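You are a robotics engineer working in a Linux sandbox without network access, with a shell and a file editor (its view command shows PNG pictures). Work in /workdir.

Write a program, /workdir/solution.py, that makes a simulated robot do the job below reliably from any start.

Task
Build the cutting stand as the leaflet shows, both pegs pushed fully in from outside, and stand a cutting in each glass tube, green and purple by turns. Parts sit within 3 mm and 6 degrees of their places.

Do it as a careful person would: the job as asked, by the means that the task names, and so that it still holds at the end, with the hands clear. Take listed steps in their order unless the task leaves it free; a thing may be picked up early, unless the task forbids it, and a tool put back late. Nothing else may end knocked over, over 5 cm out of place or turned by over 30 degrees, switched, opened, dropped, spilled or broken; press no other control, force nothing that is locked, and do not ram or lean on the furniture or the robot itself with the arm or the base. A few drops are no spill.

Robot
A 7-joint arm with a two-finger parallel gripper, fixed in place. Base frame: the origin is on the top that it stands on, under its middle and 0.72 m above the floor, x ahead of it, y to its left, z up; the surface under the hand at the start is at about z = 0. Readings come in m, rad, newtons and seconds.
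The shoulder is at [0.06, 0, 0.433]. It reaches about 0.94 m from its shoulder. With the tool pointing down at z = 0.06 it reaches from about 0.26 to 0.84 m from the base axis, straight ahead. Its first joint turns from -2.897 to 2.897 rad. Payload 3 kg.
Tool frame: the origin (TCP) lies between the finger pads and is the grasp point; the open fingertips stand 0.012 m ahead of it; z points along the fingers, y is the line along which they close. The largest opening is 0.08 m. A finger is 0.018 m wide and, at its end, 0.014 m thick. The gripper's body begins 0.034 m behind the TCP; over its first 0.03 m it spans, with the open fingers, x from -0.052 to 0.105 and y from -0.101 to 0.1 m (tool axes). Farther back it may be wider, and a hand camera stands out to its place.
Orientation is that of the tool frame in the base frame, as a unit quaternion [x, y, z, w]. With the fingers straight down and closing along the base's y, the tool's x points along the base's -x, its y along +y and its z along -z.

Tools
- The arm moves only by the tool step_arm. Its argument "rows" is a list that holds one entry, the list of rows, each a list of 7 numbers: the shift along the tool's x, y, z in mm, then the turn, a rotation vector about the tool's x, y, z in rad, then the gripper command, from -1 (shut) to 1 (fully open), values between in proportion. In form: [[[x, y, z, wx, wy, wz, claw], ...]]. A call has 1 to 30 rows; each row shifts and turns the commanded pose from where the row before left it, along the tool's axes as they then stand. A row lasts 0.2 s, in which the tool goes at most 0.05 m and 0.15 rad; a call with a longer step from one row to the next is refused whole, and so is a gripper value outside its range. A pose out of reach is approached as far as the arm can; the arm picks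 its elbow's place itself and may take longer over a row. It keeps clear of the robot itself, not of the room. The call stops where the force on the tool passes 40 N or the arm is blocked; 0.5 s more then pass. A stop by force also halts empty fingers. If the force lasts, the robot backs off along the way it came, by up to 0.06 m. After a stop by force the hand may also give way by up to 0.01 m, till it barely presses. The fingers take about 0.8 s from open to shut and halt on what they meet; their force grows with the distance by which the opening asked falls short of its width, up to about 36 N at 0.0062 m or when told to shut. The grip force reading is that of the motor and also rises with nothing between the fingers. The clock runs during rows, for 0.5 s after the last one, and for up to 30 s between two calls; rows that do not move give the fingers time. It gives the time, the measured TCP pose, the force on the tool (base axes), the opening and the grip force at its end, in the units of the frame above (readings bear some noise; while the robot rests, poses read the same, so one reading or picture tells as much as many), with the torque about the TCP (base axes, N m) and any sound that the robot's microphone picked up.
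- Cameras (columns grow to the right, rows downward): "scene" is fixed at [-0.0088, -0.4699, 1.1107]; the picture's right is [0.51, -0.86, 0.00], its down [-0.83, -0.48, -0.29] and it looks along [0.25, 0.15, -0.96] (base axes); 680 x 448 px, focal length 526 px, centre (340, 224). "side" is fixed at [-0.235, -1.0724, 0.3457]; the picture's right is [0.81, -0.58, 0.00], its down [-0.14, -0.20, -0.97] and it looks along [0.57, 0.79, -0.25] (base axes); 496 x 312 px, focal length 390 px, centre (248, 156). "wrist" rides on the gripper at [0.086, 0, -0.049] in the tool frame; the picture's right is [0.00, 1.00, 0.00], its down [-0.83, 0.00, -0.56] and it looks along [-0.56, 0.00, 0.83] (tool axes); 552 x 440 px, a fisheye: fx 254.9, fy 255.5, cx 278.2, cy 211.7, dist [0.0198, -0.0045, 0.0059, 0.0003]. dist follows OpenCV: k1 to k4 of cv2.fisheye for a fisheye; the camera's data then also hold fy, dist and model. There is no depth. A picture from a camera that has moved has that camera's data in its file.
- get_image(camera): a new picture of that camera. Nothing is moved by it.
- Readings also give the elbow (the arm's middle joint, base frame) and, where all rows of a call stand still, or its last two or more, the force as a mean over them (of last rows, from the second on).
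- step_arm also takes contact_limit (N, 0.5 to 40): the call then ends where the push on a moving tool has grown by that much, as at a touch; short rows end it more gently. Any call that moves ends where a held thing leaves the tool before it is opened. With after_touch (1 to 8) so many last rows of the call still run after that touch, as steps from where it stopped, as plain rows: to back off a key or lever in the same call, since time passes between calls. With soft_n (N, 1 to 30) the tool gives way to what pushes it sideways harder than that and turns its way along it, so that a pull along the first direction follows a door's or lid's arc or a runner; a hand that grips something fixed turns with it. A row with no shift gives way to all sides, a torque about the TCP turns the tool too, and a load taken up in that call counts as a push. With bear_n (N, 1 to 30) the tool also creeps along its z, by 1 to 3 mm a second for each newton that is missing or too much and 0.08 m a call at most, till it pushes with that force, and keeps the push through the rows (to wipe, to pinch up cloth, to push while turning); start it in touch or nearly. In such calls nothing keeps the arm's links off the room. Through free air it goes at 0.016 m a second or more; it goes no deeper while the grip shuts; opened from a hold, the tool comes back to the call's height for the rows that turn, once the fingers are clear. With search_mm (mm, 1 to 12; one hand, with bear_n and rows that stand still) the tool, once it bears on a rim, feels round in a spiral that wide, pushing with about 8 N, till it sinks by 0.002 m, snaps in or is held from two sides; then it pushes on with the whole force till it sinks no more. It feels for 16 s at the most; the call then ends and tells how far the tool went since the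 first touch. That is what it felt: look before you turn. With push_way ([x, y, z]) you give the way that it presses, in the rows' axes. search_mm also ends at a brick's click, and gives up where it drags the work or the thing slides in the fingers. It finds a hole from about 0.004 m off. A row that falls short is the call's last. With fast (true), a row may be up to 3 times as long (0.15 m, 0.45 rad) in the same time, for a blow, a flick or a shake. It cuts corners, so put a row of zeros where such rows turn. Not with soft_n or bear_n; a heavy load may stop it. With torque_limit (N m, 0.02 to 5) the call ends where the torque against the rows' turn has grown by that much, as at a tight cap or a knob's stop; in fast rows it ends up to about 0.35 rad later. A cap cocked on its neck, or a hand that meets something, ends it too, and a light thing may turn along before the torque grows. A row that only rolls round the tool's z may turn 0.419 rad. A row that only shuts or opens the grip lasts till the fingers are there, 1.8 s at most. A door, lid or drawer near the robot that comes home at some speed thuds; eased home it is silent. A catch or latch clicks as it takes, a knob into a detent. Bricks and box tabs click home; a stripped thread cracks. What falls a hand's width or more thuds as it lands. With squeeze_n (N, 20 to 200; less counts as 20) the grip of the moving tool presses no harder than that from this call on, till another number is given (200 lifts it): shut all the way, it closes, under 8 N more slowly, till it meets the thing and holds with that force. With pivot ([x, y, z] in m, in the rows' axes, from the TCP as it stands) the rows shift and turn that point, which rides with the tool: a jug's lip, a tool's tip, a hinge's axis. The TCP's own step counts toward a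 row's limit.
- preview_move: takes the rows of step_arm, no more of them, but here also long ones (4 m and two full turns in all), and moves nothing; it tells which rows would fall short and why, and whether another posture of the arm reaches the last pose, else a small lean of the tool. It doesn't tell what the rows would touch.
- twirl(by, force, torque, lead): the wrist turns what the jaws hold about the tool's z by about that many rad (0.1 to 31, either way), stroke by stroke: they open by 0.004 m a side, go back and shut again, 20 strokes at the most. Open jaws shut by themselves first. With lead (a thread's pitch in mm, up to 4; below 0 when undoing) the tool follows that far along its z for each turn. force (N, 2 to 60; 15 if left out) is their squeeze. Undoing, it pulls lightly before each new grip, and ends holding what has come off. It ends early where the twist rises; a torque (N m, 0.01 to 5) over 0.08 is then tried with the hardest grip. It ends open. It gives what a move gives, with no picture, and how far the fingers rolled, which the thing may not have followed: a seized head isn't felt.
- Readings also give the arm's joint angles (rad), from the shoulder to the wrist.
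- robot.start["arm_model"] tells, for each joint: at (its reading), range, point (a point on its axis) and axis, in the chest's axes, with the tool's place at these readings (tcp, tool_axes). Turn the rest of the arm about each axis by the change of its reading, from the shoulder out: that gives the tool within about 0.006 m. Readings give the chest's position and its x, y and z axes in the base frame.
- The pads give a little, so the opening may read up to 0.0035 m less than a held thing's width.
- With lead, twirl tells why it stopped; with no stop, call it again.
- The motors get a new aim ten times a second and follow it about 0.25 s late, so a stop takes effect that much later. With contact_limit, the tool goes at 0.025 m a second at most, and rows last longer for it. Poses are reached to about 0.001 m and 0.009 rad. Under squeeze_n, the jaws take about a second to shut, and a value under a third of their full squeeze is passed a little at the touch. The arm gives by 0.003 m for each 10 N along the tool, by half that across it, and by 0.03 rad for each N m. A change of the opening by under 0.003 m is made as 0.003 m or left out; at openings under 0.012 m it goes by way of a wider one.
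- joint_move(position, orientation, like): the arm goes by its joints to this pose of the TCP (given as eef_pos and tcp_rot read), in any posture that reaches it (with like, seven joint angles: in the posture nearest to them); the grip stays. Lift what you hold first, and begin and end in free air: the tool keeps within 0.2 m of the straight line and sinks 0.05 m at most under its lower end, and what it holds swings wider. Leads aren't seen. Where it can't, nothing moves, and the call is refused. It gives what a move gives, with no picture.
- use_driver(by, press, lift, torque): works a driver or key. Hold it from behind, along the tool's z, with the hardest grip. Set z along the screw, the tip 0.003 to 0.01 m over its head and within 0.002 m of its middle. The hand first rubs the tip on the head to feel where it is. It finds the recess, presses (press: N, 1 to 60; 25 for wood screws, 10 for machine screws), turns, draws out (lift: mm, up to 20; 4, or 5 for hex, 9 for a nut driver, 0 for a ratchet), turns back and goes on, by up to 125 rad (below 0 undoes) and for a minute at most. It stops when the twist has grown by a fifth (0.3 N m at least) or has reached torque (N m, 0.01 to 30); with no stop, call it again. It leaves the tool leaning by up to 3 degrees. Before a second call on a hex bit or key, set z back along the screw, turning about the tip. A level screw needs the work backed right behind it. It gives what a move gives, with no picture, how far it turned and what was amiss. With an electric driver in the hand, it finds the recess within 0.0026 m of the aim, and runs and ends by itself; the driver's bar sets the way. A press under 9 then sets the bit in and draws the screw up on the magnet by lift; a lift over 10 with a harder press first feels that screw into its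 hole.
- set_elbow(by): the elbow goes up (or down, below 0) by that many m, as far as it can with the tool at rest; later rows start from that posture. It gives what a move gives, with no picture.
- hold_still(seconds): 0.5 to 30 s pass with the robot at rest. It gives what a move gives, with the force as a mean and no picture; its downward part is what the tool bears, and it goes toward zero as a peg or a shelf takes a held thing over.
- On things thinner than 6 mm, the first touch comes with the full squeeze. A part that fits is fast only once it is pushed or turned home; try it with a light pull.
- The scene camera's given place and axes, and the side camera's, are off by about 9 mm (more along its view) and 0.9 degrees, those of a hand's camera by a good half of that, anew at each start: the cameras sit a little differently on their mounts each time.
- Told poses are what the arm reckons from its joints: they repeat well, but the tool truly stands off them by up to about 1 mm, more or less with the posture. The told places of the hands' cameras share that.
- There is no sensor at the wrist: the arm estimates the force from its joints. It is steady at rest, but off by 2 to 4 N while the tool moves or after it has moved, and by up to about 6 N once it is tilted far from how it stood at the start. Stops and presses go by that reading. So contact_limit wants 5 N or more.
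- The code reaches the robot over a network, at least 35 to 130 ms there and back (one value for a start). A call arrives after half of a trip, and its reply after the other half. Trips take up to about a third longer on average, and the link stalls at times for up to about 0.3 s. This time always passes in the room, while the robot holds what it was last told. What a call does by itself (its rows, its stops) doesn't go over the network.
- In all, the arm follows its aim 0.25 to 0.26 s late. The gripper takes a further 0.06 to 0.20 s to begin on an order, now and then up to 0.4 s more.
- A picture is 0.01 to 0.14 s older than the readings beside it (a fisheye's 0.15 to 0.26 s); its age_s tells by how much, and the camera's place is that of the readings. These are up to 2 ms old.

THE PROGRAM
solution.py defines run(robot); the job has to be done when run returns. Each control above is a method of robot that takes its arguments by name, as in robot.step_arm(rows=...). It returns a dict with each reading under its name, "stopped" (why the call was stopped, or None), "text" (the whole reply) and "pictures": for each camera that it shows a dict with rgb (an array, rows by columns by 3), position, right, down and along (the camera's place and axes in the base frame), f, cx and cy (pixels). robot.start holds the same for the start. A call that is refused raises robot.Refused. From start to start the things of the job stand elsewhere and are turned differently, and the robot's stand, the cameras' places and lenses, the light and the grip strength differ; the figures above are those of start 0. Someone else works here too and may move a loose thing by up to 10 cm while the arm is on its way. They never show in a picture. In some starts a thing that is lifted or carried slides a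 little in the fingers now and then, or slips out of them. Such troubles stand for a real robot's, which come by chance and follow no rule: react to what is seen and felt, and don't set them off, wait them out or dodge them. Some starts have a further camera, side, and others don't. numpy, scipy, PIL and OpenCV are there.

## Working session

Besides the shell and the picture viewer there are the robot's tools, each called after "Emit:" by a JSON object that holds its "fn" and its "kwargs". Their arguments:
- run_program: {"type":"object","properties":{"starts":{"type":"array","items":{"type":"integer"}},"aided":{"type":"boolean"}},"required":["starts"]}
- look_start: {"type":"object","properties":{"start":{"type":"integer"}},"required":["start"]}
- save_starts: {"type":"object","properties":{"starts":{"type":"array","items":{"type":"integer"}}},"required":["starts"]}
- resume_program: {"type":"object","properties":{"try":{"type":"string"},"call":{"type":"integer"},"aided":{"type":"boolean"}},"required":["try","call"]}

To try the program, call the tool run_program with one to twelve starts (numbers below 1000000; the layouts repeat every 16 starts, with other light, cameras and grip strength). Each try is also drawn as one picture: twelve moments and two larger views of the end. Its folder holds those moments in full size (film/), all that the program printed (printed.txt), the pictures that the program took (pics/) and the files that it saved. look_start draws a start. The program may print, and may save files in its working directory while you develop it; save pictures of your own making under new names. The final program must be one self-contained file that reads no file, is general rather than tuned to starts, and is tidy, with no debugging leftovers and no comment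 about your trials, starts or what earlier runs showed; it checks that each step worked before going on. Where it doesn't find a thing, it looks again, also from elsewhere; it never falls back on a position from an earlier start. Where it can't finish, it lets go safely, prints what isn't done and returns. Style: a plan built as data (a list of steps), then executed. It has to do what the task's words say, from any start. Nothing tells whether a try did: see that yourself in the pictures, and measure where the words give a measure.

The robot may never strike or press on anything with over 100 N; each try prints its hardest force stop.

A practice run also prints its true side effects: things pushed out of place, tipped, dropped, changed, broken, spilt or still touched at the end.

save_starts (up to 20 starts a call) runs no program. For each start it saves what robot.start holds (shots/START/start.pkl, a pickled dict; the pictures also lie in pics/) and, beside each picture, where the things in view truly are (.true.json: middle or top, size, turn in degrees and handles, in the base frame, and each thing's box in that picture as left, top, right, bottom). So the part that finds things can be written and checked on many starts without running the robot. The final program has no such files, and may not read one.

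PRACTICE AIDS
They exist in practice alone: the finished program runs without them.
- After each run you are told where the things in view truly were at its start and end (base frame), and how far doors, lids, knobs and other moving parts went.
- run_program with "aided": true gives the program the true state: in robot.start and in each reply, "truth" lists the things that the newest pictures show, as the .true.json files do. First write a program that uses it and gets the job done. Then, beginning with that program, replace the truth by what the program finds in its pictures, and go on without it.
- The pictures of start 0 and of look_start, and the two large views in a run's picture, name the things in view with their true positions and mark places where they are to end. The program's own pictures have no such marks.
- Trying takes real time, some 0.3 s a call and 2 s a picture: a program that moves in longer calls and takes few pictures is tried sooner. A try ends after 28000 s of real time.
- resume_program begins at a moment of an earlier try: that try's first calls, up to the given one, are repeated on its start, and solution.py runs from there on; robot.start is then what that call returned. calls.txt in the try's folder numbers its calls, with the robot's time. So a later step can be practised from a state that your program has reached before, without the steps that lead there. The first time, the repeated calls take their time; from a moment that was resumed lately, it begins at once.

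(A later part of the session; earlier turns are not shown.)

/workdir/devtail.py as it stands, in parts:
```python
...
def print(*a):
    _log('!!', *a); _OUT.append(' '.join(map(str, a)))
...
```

```bash
cd /workdir && ./build.sh && wc -l src/* solution.py && cat build.sh devtail.py && ls runs | tail -20
```

```text
2924 solution.py
   100 src/00_head.py
   301 src/10_shapes.py
   313 src/20_vision.py
   168 src/25_plants.py
   295 src/30_reach.py
   117 src/40_arm.py
   135 src/50_grips.py
   219 src/55_plan.py
   154 src/60_loosen.py
   342 src/70_bench.py
   403 src/75_work.py
   252 src/80_job.py
    72 src/90_run.py
  2924 solution.py
  5795 total
#!/bin/bash
cd /workdir
if [ "$1" = final ]; then cat src/*.py | grep -v '# dev$' > solution.py; else cat src/*.py devtail.py > solution.py; fi
[ -n "$2" ] && cat $2 >> solution.py
python -c "import ast;ast.parse(open('solution.py').read())" && wc -l solution.py


# dev recorder
import pickle as _pickle, time as _time, traceback as _tb
np.set_printoptions(precision=2, suppress=True, linewidth=200)
_S = {'n': 0, 'bench': None, 't': 0}
import builtins as _bi, warnings as _w; _w.simplefilter("ignore", UserWarning)
def _log(*a):
    with open('log.txt', 'a') as f: _bi.print(*a, file=f)
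_OUT = []
def print(*a):
    _log('!!', *a); _OUT.append(' '.join(map(str, a)))
def show(T): return np.concatenate([T[:3, 3] * 1000, Rotation.from_matrix(T[:3, :3]).as_euler('xyz', degrees=True)]).round(2)
def _state(bench):
    every = list(dict.fromkeys(bench.bodies + bench.parts)); w = _S.get('worker')
    return dict(known=[b in bench.bodies for b in every], homes=[(every.index(b), T) for b, T in w.homes.items()], opening=bench.arm.opening,
                grip=None if w.grip is None else tuple(w.grip), anchor=w.anchor, way_out=w.way_out, step=_S.get('step'), aim=bench.arm.aim,
                bodies=[(b.name, b.kind, b.colour, b.at().copy(), b.T.copy(), b.parent.name if b.parent else None) for b in every],
                mounts={k: m.T.copy() for k, m in bench.arm.mounts.items()}, tool=bench.arm.T.copy())
def note(*a):
    _log(f'[{_S["n"]}]', *a)
    if _S['bench'] is not None:
        with open('notes.pkl', 'ab') as f: _pickle.dump((_S['n'], str(a[0]), _state(_S['bench'])), f)
_CAP = 14
def checkpoint(worker, step):
    if len(_OUT) > _CAP: raise RuntimeError('cap')
    _S['bench'] = worker.bench; _S['worker'] = worker; _S['step'] = [(i, j) for i, st in enumerate(PLAN) for j, x in enumerate(st) if x is step][0]
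    note('=== step', step[0], 't', _S['t'], 'cpu', round(_time.process_time()))
class _Rec:
    def __init__(s, r):
        s.r, s.start, s.Refused, s.f = r, r.start, r.Refused, open('rec.pkl', 'wb')
        _pickle.dump(('start', {}, dict(r.start)), s.f)
    def __getattr__(s, name):
        def call(**kw):
            _S['n'] += 1
            try:
                out = getattr(s.r, name)(**kw)
            except s.Refused as e:
                _pickle.dump((name, kw, str(e)), s.f); s.f.flush(); _log(f'  [{_S["n"]}] REFUSED {name}: {e}'); raise
            _pickle.dump((name, kw, dict(out)), s.f); s.f.flush()
            _S['t'] = out.get('time_s', _S['t'])
            if name != 'get_image' and out.get('stopped'): _log(f'  [{_S["n"]}] STOP {out["stopped"].replace("stopped in ", "").replace(": the force on the tool changed by as much as was asked; the commanded pose now lies on the row" + chr(39) + "s line, as far along as the tool got", " touch")} F={out.get("force")}')
            if name != 'get_image' and 'sound' in out.get('text', ''): _log(f'  [{_S["n"]}]', [l for l in out['text'].split('\n') if 'sound' in l])
            return out
        return call
_run = run
def run(robot):
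    t = _time.time()
    try:
        _run(_Rec(robot))
    except Exception:
        print(_tb.format_exc())
    _bi.print(len(_OUT), 'messages; last:', ' | '.join(x[-400:] if 'Traceback' in x else x[:90] for x in _OUT[-2:]), 'real', round(_time.time() - t))
026_start13
026_start6
027_start0
028_start0
028_start10
028_start11
028_start13
028_start15
028_start2
028_start3
028_start6
029_start2
030_start18
030_start19
030_start22
030_start23
030_start26
030_start27
030_start29
030_start31
```

```bash
cd /workdir && cat src/60_loosen*
```

```text
# ---------------------------------------------------------------- cuttings that the hand can't get at

# The shut hand's poses (above, down, across and up again), its posture, and whether it rolls the stem from above.
Sweep = collections.namedtuple("Sweep", "tools q rolls")
STEM_MARKS = np.outer(np.arange(0, 141, 10), EZ) * MM   # from the cut end to where the leaves bear
PROBES = np.array(list(itertools.product((15, 35, 55, 75, 95, 108, 118), steps(25, 5), (-30, -15, -7, 0, 7, 15, 30),
                                         [0], (1.7, 4), [0])))


def floor_at(board, points):
    """The height of the board or the table under these points."""
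    x, y, _ = np.moveaxis(carry(inv(board), points), -1, 0)
    return SHEET * MM * ((np.abs(x) < 0.13) & (np.abs(y - 0.065) < 0.14))


def laid(board, leaves, way):
    """The pose of a cutting that lies with its leaves over a point, and points this way."""
    way, along = unit(way * [1, 1, 0]), STEM_MARKS[-1, 2] - STEM_MARKS[:, 2]
    points = leaves * [1, 1, 0] - np.outer(along, way)
    heights = floor_at(board, points) + STEM_RADIUS * MM
    top = heights[-1] + 0.011
    slope = ((top - heights[:-1]) / along[:-1]).min()
    return frame(points[0] + (top - slope * along[0]) * EZ, way + slope * EZ, EZ)


class Loosener(Planner):
    """Finds how a lying cutting can be given more room: by a sweep with the fingertips, or by sliding the board."""

    def __init__(self, bench, cutting):
        super().__init__(bench, cutting, grazing=True)

    def room_with(self, board):
        """The room round the cutting, with the board in this pose."""
        bench, change = self.bench, board @ inv(self.bench.board.T)
        return Room([Body(body.name, body.shape, change @ body.at(), kind=body.kind) if bench.board in body.chain() else body
                     for body in bench.bodies if body is not self.part])

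    def settled(self, board, room, leaves, way):
        """The pose of the cutting with its leaves over a point, as near to a way as the room allows; or None."""
        poses = np.array([laid(board, leaves, carry(turned(turn), way)) for turn in steps(36, 4) * DEG])
        free = (room.gaps(poses, self.part.shape)[:, room.blocks[0][:, 2] > 0.01] > -0.003).all(1)
        return poses[free.argmax()] if free.any() else None

    def worth(self, T, room):
        """How much room there is to grip the cutting in this pose."""
        return -1.0 if T is None else stem_room(Body("cutting", self.part.shape, T), room, PROBES).max()

    def trailed(self, boards):
        """The cutting's pose after the board has gone through these poses, taking along what it bears or runs into."""
        T = self.part.at()
        for before, board in zip(boards, boards[1:]):
            marks = carry(T, STEM_MARKS)
            floors = floor_at(before, marks)
            heights = marks[:, 2] - floors - 0.014 * (STEM_MARKS[:, 2] > LEAF_AT * MM)
            pushed = (floor_at(board, marks) > floors) & (heights < SHEET * MM + 0.001)
            prop = np.argmin((heights - pushed)[:-3])       # where the stem bears
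            going = pushed | (floors > 0)
            marks[going] = carry(board @ inv(before), marks[going])
            T = self.settled(board, self.room_with(board), marks[-1], marks[-1] - marks[prop])
            if T is None:
                break
        return T

    def board_slides(self, origin):
        """Slides of the board, each as its worth, the cutting's pose after it, and a way to plan it."""
        bench, board = self.bench, self.bench.board
        room = bench.room(bench.group(board) + [bench.table, self.part])
        shifts = [0 * EZ] + [far * heading(way * DEG) for far in (0.035, 0.07) for way in range(0, 360, 45)]
        for shift, yaw in itertools.product(shifts, steps(80, 16)):
            goal = origin @ BOARD_MIDDLE @ pose(shift, yaw * DEG * EZ) @ inv(BOARD_MIDDLE)
            gaps, length = room.gap(line_up([board.T, goal], 0.01, 0.05), board.shape), gap(board.T, goal) @ np.array([1, 0.13])
            if length > 0.015 and gaps.min() >= min(gaps[0], 0.01):
                T = self.trailed(line_up([board.T, goal], 0.02, 0.14))
                yield (self.worth(T, self.room_with(goal)) - 0.0005 - 0.012 * length, T,
                       functools.partial(Planner(bench, board).slide, grips("board"), goal))

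    def fingers_behind(self, point, push, leafy):
        """Poses of the shut hand with its fingertips behind a point of the stem or the leaves, or on the stem to roll it.

        Gives the poses, their costs, and which of them get past the stem.
        """
        board, hand = self.bench.board.T, hand_shape(0.0)
        leans = [0 * EZ] + [lean * DEG * heading(yaw_of(board) + way * DEG) for lean in (8, 16, 24, 32) for way in range(0, 360, 45)]
        upright = np.array([frame((0, 0, 0), -EZ, heading(yaw_of(board) + yaw * DEG)) for yaw in range(0, 360, 15)])
        tools = (pose(turn=leans)[:, None] @ upright).reshape(-1, 4, 4)
        corners = FINGERTIPS @ tools[:, :3, :3].transpose(0, 2, 1)
        depth = np.clip(point[2] - floor_at(board, point) - MM * (1 + 2 * leafy), MM, 0.012 if leafy else 0.005)
        places = point - np.outer(depth + corners[..., 2].min(1), EZ) - np.outer((corners @ push).min(1), push)
        heels = np.repeat([38, 32, 27, 24, 21.5, 17, 13, 9, 6], len(tools)) * MM        # how far they reach behind the point
        tools = moved(np.tile(tools, (9, 1, 1)), np.tile(places, (9, 1)) - np.outer(heels, push))
        able = np.append(spare_reach(tools[:-1]) > 0.004, True)
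        tools, heels = tools[able], heels[able]
        own, later = (Room([self.part]).gaps(moved(tools, far * push), hand) for far in (0, 0.012))
        near, leaves = own.min(1) if leafy else own[:, 0], own[:, 1:].min(1)
        bite = -(later.min(1) if leafy else later[:, 0])
        tools = moved(tools, tools[:, :3, 2] * (near[:, None] + 1.5 * MM).clip(None, 0))
        cost = self.room.tightness(tools, hand) - 2 * tools[:, 2, 2] + 300 * np.abs(near.clip(-MM) - 0.003)
        cost += 400 * (0.013 - heels).clip(0) + np.where((leaves > -0.003) & (near < 0.008), 0, np.inf)
        cost += np.where(near > -0.5 * MM, np.where(bite > MM, 3000 * (0.0035 - bite).clip(0), np.inf), 0)
        return tools, cost, near > -0.5 * MM

    def pushes(self, marks):
        """Ways to push the cutting, each as a point, a direction and the mark that goes along.

        It is pushed across its stem, or by its leaves: from the side, or lengthwise from the crook under them.
        """
        along = unit((marks[-1] - marks[0]) * [1, 1, 0])
        for across in (np.cross(along, EZ), np.cross(EZ, along)):
            yield from ((marks[mark], across, mark) for mark in (1, 3, 5, 9, 11))
            yield marks[13] + across * ((carry(self.part.at(), LEAVES) - marks[13]) @ across).min(), across, 13
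            yield marks[12] + across * 0.015, along, 13

    def sweeps(self):
        """Sweeps with the fingertips, each as its worth, the cutting's pose after it, and a way to plan it."""
        marks, hand, room = carry(self.part.at(), STEM_MARKS), hand_shape(0.0), self.bench.room([self.part])
        for point, push, mark in self.pushes(marks):
            tools, costs, past = self.fingers_behind(point, push, mark > 11)
            for clear in {True, mark > 11}:
                some = np.nonzero(np.isfinite(costs) & (past == clear))[0]
                some = some[np.argsort(costs[some])[:120]]
                lengths = (0.04, 0.06, 0.085) if mark > 11 else (0.022, 0.035, 0.05, 0.07)
                for skew, length in itertools.product(steps(30, 30), lengths) if clear else [(0, 0.025)]:
                    stroke = length * carry(turned(skew * DEG), push)
                    total = costs[some] + np.max([self.room.tightness(moved(tools[some], share * stroke), hand)
                                                  for share in (0.5, 1)], 0)
                    if np.isfinite(total).any():
                        shift = stroke * (1 - (0.012 if mark > 11 else 0.004) / length if clear else 0.4)
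                        leaves = marks[-1] + shift * (14 / mark if mark > 8 else 0)
                        T = self.settled(self.bench.board.T, room, leaves, leaves - marks[mark] - shift)
                        options = tools[some[np.argsort(total)[:min(np.isfinite(total).sum(), 8)]]]
                        yield self.worth(T, room) - 0.0002 * total.min(), T, functools.partial(self.sweep, options, stroke, not clear)

    def sweep(self, options, stroke, rolls):
        """The first of these poses from which the shut hand can make a stroke; None if there is none."""
        hand = hand_shape(0.0)
        for tool in options:
            back = -0.06 * tool[:3, 2]
            tools = shifted(tool, [back, 0 * EZ, stroke, stroke + back])
            fresh = all(gap(tool, failed)[0] > 0.003 for failed in self.bench.tried)
            if fresh and np.isfinite(self.room.tightness(line_up(tools, 0.006), hand).max()):
                q = self.room.posture_path(tools, [(hand, np.eye(4))])[1]
                if q is not None:
                    return Sweep(tools, q[0], rolls)
        return None

    def moves(self, origin):
        """Sweeps and slides, the most promising first, with the cutting's pose after each; origin is the board's first pose."""
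        options = [option for option in (*self.sweeps(), *self.board_slides(origin)) if option[1] is not None]
        for worth, T, plan in sorted(options, key=lambda option: -option[0]):
            move = plan()
            if move:
                yield move, worth, T
```

Emit:
{"fn": "run_program", "kwargs": {"starts": [16,33,36,37,24,41,28,46,43,45]}}

```text
start 16: the program ran to its end; ended at 1149 s after 643 calls; force stops 0; side effects: none; picture: runs/031_start16/film.png
truly, at the start (base frame, m): cutting stand base middle [0.212, -0.216, 0.011], turned -61.0 degrees; stand end middle [0.382, 0.046, 0.067], turned -90.0 degrees; cross peg middle [0.185, 0.048, 0.015], turned 119.0 degrees; stand end middle [0.302, 0.046, 0.067], turned -90.0 degrees; cross peg middle [0.23, 0.048, 0.015], turned 119.0 degrees; lower rail middle [0.298, 0.136, 0.02], turned 0.0 degrees; top rail middle [0.298, 0.223, 0.02], turned 0.0 degrees; glass tube middle [0.215, -0.44, 0.066], turned -90.0 degrees; mint cutting middle [0.332, -0.44, 0.086], turned -90.0 degrees; glass tube middle [0.215, -0.49, 0.066], turned -90.0 degrees; inch plant cutting middle [0.436, -0.568, 0.013], turned -71.0 degrees; glass tube middle [0.215, -0.54, 0.066], turned -90.0 degrees; mint cutting middle [0.332, -0.49, 0.086], turned -90.0 degrees; glass tube middle [0.215, -0.59, 0.066], turned -90.0 degrees; inch plant cutting middle [0.24, -0.696, 0.008], turned 79.0 degrees; glass tube middle [0.215, -0.64, 0.066], turned -90.0 degrees
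truly, at the end (base frame, m): cutting stand base middle [0.289, -0.185, 0.011], turned -91.0 degrees; stand end middle [0.288, -0.303, 0.063], turned -91.0 degrees; cross peg middle [0.288, -0.306, 0.106], turned -90.0 degrees; stand end middle [0.29, -0.067, 0.063], turned -91.0 degrees; cross peg middle [0.29, -0.065, 0.106], turned -95.0 degrees; lower rail middle [0.289, -0.185, 0.051], turned -90.0 degrees; top rail middle [0.289, -0.185, 0.093], turned -91.0 degrees; glass tube middle [0.29, -0.104, 0.075], turned -107.0 degrees; mint cutting middle [0.288, -0.107, 0.102], turned 38.0 degrees; glass tube middle [0.289, -0.224, 0.075], turned -32.0 degrees; inch plant cutting middle [0.284, -0.146, 0.102], turned 82.0 degrees; glass tube middle [0.289, -0.265, 0.075], turned -86.0 degrees; mint cutting middle [0.286, -0.183, 0.102], turned 23.0 degrees; glass tube middle [0.289, -0.145, 0.075], turned 119.0 degrees; inch plant cutting middle [0.286, -0.225, 0.102], turned -115.0 degrees; glass tube middle [0.29, -0.184, 0.075], turned -106.0 degrees
1 messages; last: The stand is built, with a cutting in each tube. real 1456

start 33: the program ran to its end; ended at 1095 s after 598 calls; force stops 0; side effects: none; picture: runs/031_start33/film.png
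truly, at the start (base frame, m): cutting stand base middle [0.556, 0.071, 0.011], turned 50.0 degrees; stand end middle [0.293, -0.028, 0.067], turned 32.0 degrees; cross peg middle [0.396, -0.196, 0.015], turned -119.0 degrees; stand end middle [0.335, -0.096, 0.067], turned 32.0 degrees; cross peg middle [0.372, -0.158, 0.015], turned -119.0 degrees; lower rail middle [0.261, -0.148, 0.02], turned 122.0 degrees; top rail middle [0.187, -0.194, 0.02], turned 122.0 degrees; glass tube middle [0.689, 0.216, 0.066], turned 45.0 degrees; mint cutting middle [0.545, 0.285, 0.009], turned 15.0 degrees; glass tube middle [0.725, 0.251, 0.066], turned 45.0 degrees; inch plant cutting middle [0.652, 0.485, 0.011], turned -51.0 degrees; glass tube middle [0.76, 0.287, 0.066], turned 45.0 degrees; mint cutting middle [0.642, 0.334, 0.086], turned 45.0 degrees; glass tube middle [0.795, 0.322, 0.066], turned 45.0 degrees; inch plant cutting middle [0.697, 0.424, 0.056], turned -171.0 degrees; glass tube middle [0.831, 0.357, 0.066], turned 45.0 degrees
truly, at the end (base frame, m): cutting stand base middle [0.529, 0.021, 0.011], turned 57.0 degrees; stand end middle [0.464, -0.079, 0.063], turned 57.0 degrees; cross peg middle [0.463, -0.081, 0.106], turned -123.0 degrees; stand end middle [0.592, 0.119, 0.063], turned -123.0 degrees; cross peg middle [0.593, 0.121, 0.106], turned -73.0 degrees; lower rail middle [0.528, 0.02, 0.051], turned -123.0 degrees; top rail middle [0.528, 0.02, 0.093], turned -123.0 degrees; glass tube middle [0.528, 0.019, 0.075], turned -3.0 degrees; mint cutting middle [0.524, 0.02, 0.102], turned 128.0 degrees; glass tube middle [0.572, 0.086, 0.075], turned -137.0 degrees; inch plant cutting middle [0.507, -0.017, 0.102], turned 21.0 degrees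; glass tube middle [0.55, 0.053, 0.075], turned -77.0 degrees; mint cutting middle [0.569, 0.089, 0.102], turned 115.0 degrees; glass tube middle [0.507, -0.014, 0.075], turned 72.0 degrees; inch plant cutting middle [0.553, 0.048, 0.102], turned -138.0 degrees; glass tube middle [0.484, -0.048, 0.075], turned 78.0 degrees
1 messages; last: The stand is built, with a cutting in each tube. real 1373

start 36: the program ran to its end; ended at 980 s after 552 calls; force stops 0; side effects: none; picture: runs/031_start36/film.png
truly, at the start (base frame, m): cutting stand base middle [0.334, 0.34, 0.011], turned 100.0 degrees; stand end middle [0.185, 0.098, 0.067], turned 92.0 degrees; cross peg middle [0.382, 0.103, 0.015], turned -59.0 degrees; stand end middle [0.265, 0.101, 0.067], turned 92.0 degrees; cross peg middle [0.337, 0.102, 0.015], turned -59.0 degrees; lower rail middle [0.272, 0.011, 0.02], turned -178.0 degrees; top rail middle [0.275, -0.076, 0.02], turned -178.0 degrees; glass tube middle [0.335, 0.59, 0.066], turned 90.0 degrees; mint cutting middle [0.226, 0.624, 0.071], turned -142.0 degrees; glass tube middle [0.335, 0.64, 0.066], turned 90.0 degrees; inch plant cutting middle [0.136, 0.747, 0.012], turned -63.0 degrees; glass tube middle [0.335, 0.69, 0.066], turned 90.0 degrees; mint cutting middle [0.221, 0.642, 0.086], turned 93.0 degrees; glass tube middle [0.335, 0.74, 0.066], turned 90.0 degrees; inch plant cutting middle [0.218, 0.789, 0.086], turned 90.0 degrees; glass tube middle [0.335, 0.79, 0.066], turned 90.0 degrees
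truly, at the end (base frame, m): cutting stand base middle [0.334, 0.339, 0.011], turned 100.0 degrees; stand end middle [0.354, 0.222, 0.063], turned 100.0 degrees; cross peg middle [0.354, 0.22, 0.106], turned -80.0 degrees; stand end middle [0.314, 0.455, 0.063], turned 100.0 degrees; cross peg middle [0.313, 0.457, 0.105], turned -58.0 degrees; lower rail middle [0.334, 0.339, 0.051], turned -80.0 degrees; top rail middle [0.334, 0.338, 0.093], turned -80.0 degrees; glass tube middle [0.326, 0.378, 0.075], turned 85.0 degrees; mint cutting middle [0.345, 0.257, 0.102], turned 75.0 degrees; glass tube middle [0.333, 0.339, 0.075], turned 25.0 degrees; inch plant cutting middle [0.329, 0.372, 0.102], turned -168.0 degrees; glass tube middle [0.32, 0.417, 0.075], turned 100.0 degrees; mint cutting middle [0.319, 0.413, 0.102], turned -98.0 degrees; glass tube middle [0.34, 0.299, 0.075], turned 130.0 degrees; inch plant cutting middle [0.335, 0.298, 0.102], turned 106.0 degrees; glass tube middle [0.348, 0.259, 0.075], turned 115.0 degrees
1 messages; last: The stand is built, with a cutting in each tube. real 1194

start 37: the program ran to its end; ended at 1044 s after 600 calls; force stops 0; side effects: none; picture: runs/031_start37/film.png
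truly, at the start (base frame, m): cutting stand base middle [0.409, -0.316, 0.011], turned -1.0 degrees; stand end middle [0.187, -0.194, 0.067], turned 1.0 degrees; cross peg middle [0.189, -0.391, 0.015], turned -150.0 degrees; stand end middle [0.188, -0.274, 0.067], turned 1.0 degrees; cross peg middle [0.188, -0.346, 0.015], turned -150.0 degrees; lower rail middle [0.098, -0.281, 0.02], turned 91.0 degrees; top rail middle [0.011, -0.282, 0.02], turned 91.0 degrees; glass tube middle [0.64, -0.335, 0.066], turned 0.0 degrees; mint cutting middle [0.59, -0.231, 0.014], turned 22.0 degrees; glass tube middle [0.69, -0.335, 0.066], turned 0.0 degrees; inch plant cutting middle [0.789, -0.218, 0.086], turned 0.0 degrees; glass tube middle [0.74, -0.335, 0.066], turned 0.0 degrees; mint cutting middle [0.639, -0.135, 0.014], turned -106.0 degrees; glass tube middle [0.79, -0.335, 0.066], turned 0.0 degrees; inch plant cutting middle [0.839, -0.218, 0.086], turned 0.0 degrees; glass tube middle [0.84, -0.335, 0.066], turned 0.0 degrees
truly, at the end (base frame, m): cutting stand base middle [0.4, -0.315, 0.011], turned 0.0 degrees; stand end middle [0.282, -0.314, 0.063], turned 0.0 degrees; cross peg middle [0.279, -0.314, 0.106], turned 178.0 degrees; stand end middle [0.518, -0.316, 0.063], turned 0.0 degrees; cross peg middle [0.52, -0.316, 0.106], turned 24.0 degrees; lower rail middle [0.399, -0.315, 0.051], turned 180.0 degrees; top rail middle [0.4, -0.315, 0.093], turned 180.0 degrees; glass tube middle [0.4, -0.315, 0.075], turned -60.0 degrees; mint cutting middle [0.476, -0.317, 0.102], turned -174.0 degrees; glass tube middle [0.479, -0.315, 0.075], turned 113.0 degrees; inch plant cutting middle [0.439, -0.31, 0.102], turned 41.0 degrees; glass tube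 middle [0.439, -0.315, 0.075], turned 106.0 degrees; mint cutting middle [0.316, -0.314, 0.102], turned 163.0 degrees; glass tube middle [0.36, -0.315, 0.075], turned -31.0 degrees; inch plant cutting middle [0.359, -0.311, 0.102], turned -23.0 degrees; glass tube middle [0.32, -0.315, 0.075], turned 59.0 degrees
1 messages; last: The stand is built, with a cutting in each tube. real 1324

start 24: the program ran to its end; ended at 1511 s after 793 calls; force stops 0; side effects: none; picture: runs/031_start24/film.png
truly, at the start (base frame, m): cutting stand base middle [0.22, -0.108, 0.011], turned -103.0 degrees; stand end middle [0.352, 0.122, 0.067], turned -86.0 degrees; stand end middle [0.272, 0.117, 0.067], turned -86.0 degrees; cross peg middle [0.201, 0.113, 0.015], turned 123.0 degrees; lower rail middle [0.262, 0.206, 0.02], turned 4.0 degrees; top rail middle [0.256, 0.293, 0.02], turned 4.0 degrees; glass tube middle [0.215, -0.34, 0.066], turned -90.0 degrees; mint cutting middle [0.315, -0.283, 0.01], turned -68.0 degrees; glass tube middle [0.215, -0.39, 0.066], turned -90.0 degrees; inch plant cutting middle [0.332, -0.489, 0.086], turned -90.0 degrees; glass tube middle [0.215, -0.44, 0.066], turned -90.0 degrees; mint cutting middle [0.448, -0.414, 0.014], turned 142.0 degrees; glass tube middle [0.215, -0.49, 0.066], turned -90.0 degrees; inch plant cutting middle [0.363, -0.581, 0.013], turned 107.0 degrees; glass tube middle [0.215, -0.54, 0.066], turned -90.0 degrees; mint cutting middle [0.463, -0.346, 0.059], turned -1.0 degrees
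truly, at the end (base frame, m): cutting stand base middle [0.311, -0.115, 0.011], turned -97.0 degrees; stand end middle [0.296, -0.233, 0.063], turned -97.0 degrees; cross peg middle [0.296, -0.235, 0.106], turned -98.0 degrees; stand end middle [0.326, 0.001, 0.063], turned -97.0 degrees; cross peg middle [0.327, 0.004, 0.106], turned 81.0 degrees; lower rail middle [0.312, -0.115, 0.051], turned -97.0 degrees; top rail middle [0.312, -0.116, 0.093], turned 83.0 degrees; glass tube middle [0.316, -0.075, 0.075], turned 68.0 degrees; mint cutting middle [0.318, -0.033, 0.102], turned -106.0 degrees; glass tube middle [0.306, -0.154, 0.075], turned 117.0 degrees; inch plant cutting middle [0.309, -0.149, 0.102], turned 36.0 degrees; glass tube middle [0.321, -0.035, 0.075], turned 47.0 degrees; mint cutting middle [0.318, -0.115, 0.102], turned -142.0 degrees; glass tube middle [0.311, -0.115, 0.075], turned 143.0 degrees; inch plant cutting middle [0.314, -0.078, 0.102], turned -119.0 degrees; glass tube middle [0.302, -0.195, 0.075], turned -54.0 degrees
3 messages; last: tube 4 in the stand: the tube doesn't go in | The stand is built, with a cutting in each tube. real 1961

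start 41: the program ran to its end; ended at 1131 s after 632 calls; force stops 0; side effects: none; picture: runs/031_start41/film.png
truly, at the start (base frame, m): cutting stand base middle [0.339, 0.368, 0.011], turned 106.0 degrees; stand end middle [0.2, 0.138, 0.067], turned 94.0 degrees; cross peg middle [0.396, 0.149, 0.015], turned -57.0 degrees; stand end middle [0.279, 0.143, 0.067], turned 94.0 degrees; cross peg middle [0.351, 0.147, 0.015], turned -57.0 degrees; lower rail middle [0.29, 0.054, 0.02], turned -176.0 degrees; top rail middle [0.296, -0.033, 0.02], turned -176.0 degrees; glass tube middle [0.335, 0.59, 0.066], turned 90.0 degrees; mint cutting middle [0.22, 0.553, 0.011], turned 76.0 degrees; glass tube middle [0.335, 0.64, 0.066], turned 90.0 degrees; inch plant cutting middle [0.221, 0.738, 0.086], turned 91.0 degrees; glass tube middle [0.335, 0.69, 0.066], turned 90.0 degrees; mint cutting middle [0.132, 0.661, 0.013], turned 131.0 degrees; glass tube middle [0.335, 0.74, 0.066], turned 90.0 degrees; inch plant cutting middle [0.267, 0.789, 0.039], turned -163.0 degrees; glass tube middle [0.335, 0.79, 0.066], turned 90.0 degrees
truly, at the end (base frame, m): cutting stand base middle [0.339, 0.365, 0.011], turned 106.0 degrees; stand end middle [0.372, 0.251, 0.063], turned 106.0 degrees; cross peg middle [0.373, 0.249, 0.106], turned -74.0 degrees; stand end middle [0.306, 0.477, 0.063], turned -74.0 degrees; cross peg middle [0.305, 0.48, 0.106], turned -82.0 degrees; lower rail middle [0.339, 0.364, 0.051], turned -74.0 degrees; top rail middle [0.339, 0.364, 0.093], turned -74.0 degrees; glass tube middle [0.349, 0.326, 0.075], turned 1.0 degrees; mint cutting middle [0.361, 0.284, 0.102], turned 105.0 degrees; glass tube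 middle [0.328, 0.403, 0.075], turned 61.0 degrees; inch plant cutting middle [0.33, 0.4, 0.102], turned -150.0 degrees; glass tube middle [0.318, 0.441, 0.075], turned -80.0 degrees; mint cutting middle [0.334, 0.364, 0.102], turned 114.0 degrees; glass tube middle [0.339, 0.364, 0.075], turned -70.0 degrees; inch plant cutting middle [0.345, 0.327, 0.102], turned 133.0 degrees; glass tube middle [0.362, 0.287, 0.075], turned 136.0 degrees
1 messages; last: The stand is built, with a cutting in each tube. real 1397

start 28: the program ran to its end; ended at 1246 s after 694 calls; force stops 0; side effects: none; picture: runs/031_start28/film.png
truly, at the start (base frame, m): cutting stand base middle [0.328, 0.378, 0.011], turned 76.0 degrees; stand end middle [0.218, 0.131, 0.067], turned 85.0 degrees; cross peg middle [0.414, 0.115, 0.015], turned -65.0 degrees; stand end middle [0.297, 0.125, 0.067], turned 85.0 degrees; cross peg middle [0.369, 0.118, 0.015], turned -65.0 degrees; lower rail middle [0.295, 0.035, 0.02], turned 175.0 degrees; top rail middle [0.288, -0.052, 0.02], turned 175.0 degrees; glass tube middle [0.335, 0.59, 0.066], turned 90.0 degrees; mint cutting middle [0.13, 0.462, 0.009], turned 138.0 degrees; glass tube middle [0.335, 0.64, 0.066], turned 90.0 degrees; inch plant cutting middle [0.143, 0.684, 0.027], turned 169.0 degrees; glass tube middle [0.335, 0.69, 0.066], turned 90.0 degrees; mint cutting middle [0.132, 0.669, 0.013], turned 129.0 degrees; glass tube middle [0.335, 0.74, 0.066], turned 90.0 degrees; inch plant cutting middle [0.178, 0.84, 0.013], turned -50.0 degrees; glass tube middle [0.335, 0.79, 0.066], turned 90.0 degrees
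truly, at the end (base frame, m): cutting stand base middle [0.335, 0.343, 0.011], turned 70.0 degrees; stand end middle [0.295, 0.232, 0.063], turned 70.0 degrees; cross peg middle [0.294, 0.229, 0.106], turned -117.0 degrees; stand end middle [0.375, 0.454, 0.063], turned 70.0 degrees; cross peg middle [0.376, 0.456, 0.106], turned -1.0 degrees; lower rail middle [0.335, 0.342, 0.051], turned -110.0 degrees; top rail middle [0.335, 0.342, 0.093], turned -110.0 degrees; glass tube middle [0.347, 0.38, 0.075], turned 180.0 degrees; mint cutting middle [0.33, 0.343, 0.102], turned 122.0 degrees; glass tube middle [0.307, 0.267, 0.075], turned 9.0 degrees; inch plant cutting middle [0.322, 0.302, 0.102], turned 81.0 degrees; glass tube middle [0.362, 0.417, 0.075], turned 56.0 degrees; mint cutting middle [0.305, 0.259, 0.102], turned 146.0 degrees; glass tube middle [0.32, 0.305, 0.075], turned 106.0 degrees; inch plant cutting middle [0.343, 0.382, 0.102], turned 138.0 degrees; glass tube middle [0.335, 0.342, 0.075], turned -78.0 degrees
2 messages; last: tube 3 in the stand: the tube doesn't go in | The stand is built, with a cutting in each tube. real 1560

start 46: the program ran to its end; ended at 1249 s after 645 calls; force stops 0; side effects: none; picture: runs/031_start46/film.png
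truly, at the start (base frame, m): cutting stand base middle [0.337, 0.39, 0.011], turned 65.0 degrees; stand end middle [0.227, 0.131, 0.067], turned 85.0 degrees; cross peg middle [0.423, 0.112, 0.015], turned -66.0 degrees; stand end middle [0.306, 0.124, 0.067], turned 85.0 degrees; cross peg middle [0.378, 0.116, 0.015], turned -66.0 degrees; lower rail middle [0.303, 0.034, 0.02], turned 175.0 degrees; top rail middle [0.295, -0.053, 0.02], turned 175.0 degrees; glass tube middle [0.335, 0.59, 0.066], turned 90.0 degrees; mint cutting middle [0.213, 0.55, 0.013], turned 81.0 degrees; glass tube middle [0.335, 0.64, 0.066], turned 90.0 degrees; inch plant cutting middle [0.218, 0.739, 0.086], turned 90.0 degrees; glass tube middle [0.335, 0.69, 0.066], turned 90.0 degrees; mint cutting middle [0.218, 0.64, 0.086], turned 90.0 degrees; glass tube middle [0.335, 0.74, 0.066], turned 90.0 degrees; inch plant cutting middle [0.05, 0.758, 0.008], turned -125.0 degrees; glass tube middle [0.335, 0.79, 0.066], turned 90.0 degrees
truly, at the end (base frame, m): cutting stand base middle [0.332, 0.377, 0.011], turned 65.0 degrees; stand end middle [0.282, 0.27, 0.063], turned 65.0 degrees; cross peg middle [0.281, 0.269, 0.106], turned -123.0 degrees; stand end middle [0.382, 0.484, 0.063], turned 65.0 degrees; cross peg middle [0.383, 0.486, 0.106], turned 67.0 degrees; lower rail middle [0.332, 0.377, 0.051], turned -115.0 degrees; top rail middle [0.332, 0.377, 0.093], turned -115.0 degrees; glass tube middle [0.366, 0.45, 0.075], turned 5.0 degrees; mint cutting middle [0.301, 0.306, 0.102], turned 93.0 degrees; glass tube middle [0.349, 0.413, 0.075], turned 170.0 degrees; inch plant cutting middle [0.311, 0.34, 0.102], turned 113.0 degrees; glass tube middle [0.333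, 0.377, 0.075], turned 59.0 degrees; mint cutting middle [0.363, 0.453, 0.102], turned 107.0 degrees; glass tube middle [0.315, 0.341, 0.075], turned 66.0 degrees; inch plant cutting middle [0.346, 0.415, 0.102], turned -171.0 degrees; glass tube middle [0.298, 0.305, 0.075], turned -85.0 degrees
1 messages; last: The stand is built, with a cutting in each tube. real 1549

start 43: the program ran to its end; ended at 1385 s after 717 calls; force stops 0; side effects: none; picture: runs/031_start43/film.png
truly, at the start (base frame, m): cutting stand base middle [0.319, 0.381, 0.011], turned 86.0 degrees; stand end middle [0.198, 0.142, 0.067], turned 85.0 degrees; cross peg middle [0.394, 0.122, 0.015], turned -66.0 degrees; stand end middle [0.278, 0.134, 0.067], turned 85.0 degrees; cross peg middle [0.35, 0.126, 0.015], turned -66.0 degrees; lower rail middle [0.274, 0.044, 0.02], turned 175.0 degrees; top rail middle [0.266, -0.043, 0.02], turned 175.0 degrees; glass tube middle [0.336, 0.591, 0.066], turned 92.0 degrees; mint cutting middle [0.219, 0.587, 0.086], turned 92.0 degrees; glass tube middle [0.334, 0.641, 0.066], turned 92.0 degrees; inch plant cutting middle [0.214, 0.736, 0.086], turned 92.0 degrees; glass tube middle [0.332, 0.691, 0.066], turned 92.0 degrees; mint cutting middle [0.217, 0.637, 0.086], turned 92.0 degrees; glass tube middle [0.331, 0.741, 0.066], turned 92.0 degrees; inch plant cutting middle [0.291, 0.772, 0.012], turned 177.0 degrees; glass tube middle [0.329, 0.791, 0.066], turned 92.0 degrees
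truly, at the end (base frame, m): cutting stand base middle [0.31, 0.362, 0.011], turned 105.0 degrees; stand end middle [0.34, 0.247, 0.063], turned 105.0 degrees; cross peg middle [0.341, 0.245, 0.106], turned -78.0 degrees; stand end middle [0.28, 0.476, 0.063], turned 105.0 degrees; cross peg middle [0.28, 0.478, 0.106], turned 169.0 degrees; lower rail middle [0.31, 0.362, 0.051], turned -75.0 degrees; top rail middle [0.31, 0.361, 0.093], turned -75.0 degrees; glass tube middle [0.299, 0.4, 0.075], turned -15.0 degrees; mint cutting middle [0.332, 0.282, 0.102], turned 69.0 degrees; glass tube middle [0.29, 0.439, 0.075], turned 105.0 degrees; inch plant cutting middle [0.301, 0.397, 0.102], turned -11.0 degrees; glass tube middle [0.309, 0.361, 0.075], turned -48.0 degrees; mint cutting middle [0.307, 0.358, 0.102], turned 55.0 degrees; glass tube middle [0.32, 0.322, 0.075], turned 30.0 degrees; inch plant cutting middle [0.324, 0.323, 0.112], turned 54.0 degrees; glass tube middle [0.329, 0.285, 0.075], turned 152.0 degrees
2 messages; last: purple cutting in tube 4: the purple cutting is hard to get at | The stand is built, with a cutting in each tube. real 1654

start 45: the program ran to its end; ended at 1367 s after 719 calls; force stops 0; side effects: none; picture: runs/031_start45/film.png
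truly, at the start (base frame, m): cutting stand base middle [0.341, 0.35, 0.011], turned 90.0 degrees; stand end middle [0.194, 0.112, 0.067], turned 93.0 degrees; cross peg middle [0.391, 0.121, 0.015], turned -58.0 degrees; stand end middle [0.274, 0.116, 0.067], turned 93.0 degrees; cross peg middle [0.346, 0.118, 0.015], turned -58.0 degrees; lower rail middle [0.283, 0.026, 0.02], turned -177.0 degrees; top rail middle [0.287, -0.061, 0.02], turned -177.0 degrees; glass tube middle [0.335, 0.59, 0.066], turned 90.0 degrees; mint cutting middle [0.242, 0.573, 0.013], turned -23.0 degrees; glass tube middle [0.335, 0.64, 0.066], turned 90.0 degrees; inch plant cutting middle [0.127, 0.76, 0.012], turned -166.0 degrees; glass tube middle [0.335, 0.69, 0.066], turned 90.0 degrees; mint cutting middle [0.131, 0.606, 0.014], turned -19.0 degrees; glass tube middle [0.335, 0.74, 0.066], turned 90.0 degrees; inch plant cutting middle [0.23, 0.819, 0.013], turned 39.0 degrees; glass tube middle [0.335, 0.79, 0.066], turned 90.0 degrees
truly, at the end (base frame, m): cutting stand base middle [0.341, 0.349, 0.011], turned 90.0 degrees; stand end middle [0.341, 0.231, 0.063], turned 90.0 degrees; cross peg middle [0.341, 0.229, 0.106], turned -88.0 degrees; stand end middle [0.342, 0.467, 0.063], turned 90.0 degrees; cross peg middle [0.342, 0.469, 0.106], turned -99.0 degrees; lower rail middle [0.342, 0.348, 0.051], turned -90.0 degrees; top rail middle [0.342, 0.348, 0.093], turned -90.0 degrees; glass tube middle [0.341, 0.388, 0.075], turned 18.0 degrees; mint cutting middle [0.343, 0.424, 0.102], turned -100.0 degrees; glass tube middle [0.341, 0.349, 0.075], turned 28.0 degrees; inch plant cutting middle [0.339, 0.385, 0.102], turned -166.0 degrees; glass tube middle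 [0.342, 0.428, 0.075], turned 59.0 degrees; mint cutting middle [0.339, 0.264, 0.102], turned -89.0 degrees; glass tube middle [0.342, 0.309, 0.075], turned 83.0 degrees; inch plant cutting middle [0.342, 0.305, 0.102], turned -145.0 degrees; glass tube middle [0.342, 0.268, 0.075], turned -63.0 degrees
2 messages; last: purple cutting in tube 4: the purple cutting is hard to get at | The stand is built, with a cutting in each tube. real 1643
```

```bash
cd /workdir && ls runs/031_start43 runs/031_start43/film | head -40 && grep -n '!!\|=== step' runs/031_start43/log.txt | tail -22 && python - <<'E'
from PIL import Image
im=Image.open('runs/031_start43/film.png'); print(im.size)
E
```

```text
runs/031_start43:
calls.txt
film
film.png
log.txt
notes.pkl
pics
printed.txt
rec.pkl
solution.py

runs/031_start43/film:
00_0s.png
01_44s.png
02_95s.png
03_142s.png
04_227s.png
05_316s.png
06_492s.png
07_684s.png
08_841s.png
09_988s.png
10_1215s.png
11_1385s.png
172:[211] === step peg fully in its end t 367.8 cpu 57
202:[262] === step tube 1 in the stand t 451.8 cpu 64
217:[283] === step tube 2 in the stand t 496.7 cpu 67
231:[302] === step tube 3 in the stand t 534.9 cpu 69
245:[321] === step tube 4 in the stand t 576.3 cpu 72
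259:[339] === step tube 5 in the stand t 615.5 cpu 75
278:[360] === step green cutting in tube 1 t 677.6 cpu 78
298:[400] === step purple cutting in tube 2 t 748.9 cpu 86
333:[475] === step green cutting in tube 3 t 905.3 cpu 105
353:[511] === step purple cutting in tube 4 t 976.7 cpu 113
358:!! purple cutting in tube 4: the purple cutting is hard to get at
359:[517] === step green cutting in tube 5 t 988.4 cpu 118
381:[556] === step purple cutting in tube 4 t 1070.5 cpu 128
416:[660] === step board back in its place t 1277.2 cpu 152
420:[675] === step peg fully in its end t 1307.7 cpu 154
423:[679] === step peg fully in its end t 1317.1 cpu 156
426:[683] === step green cutting in tube 1 t 1322.3 cpu 157
431:[690] === step purple cutting in tube 2 t 1331.5 cpu 159
436:[698] === step green cutting in tube 3 t 1344.8 cpu 161
441:[705] === step purple cutting in tube 4 t 1357.1 cpu 164
446:[711] === step green cutting in tube 5 t 1370.8 cpu 166
451:!! The stand is built, with a cutting in each tube.
(1280, 1000)
```

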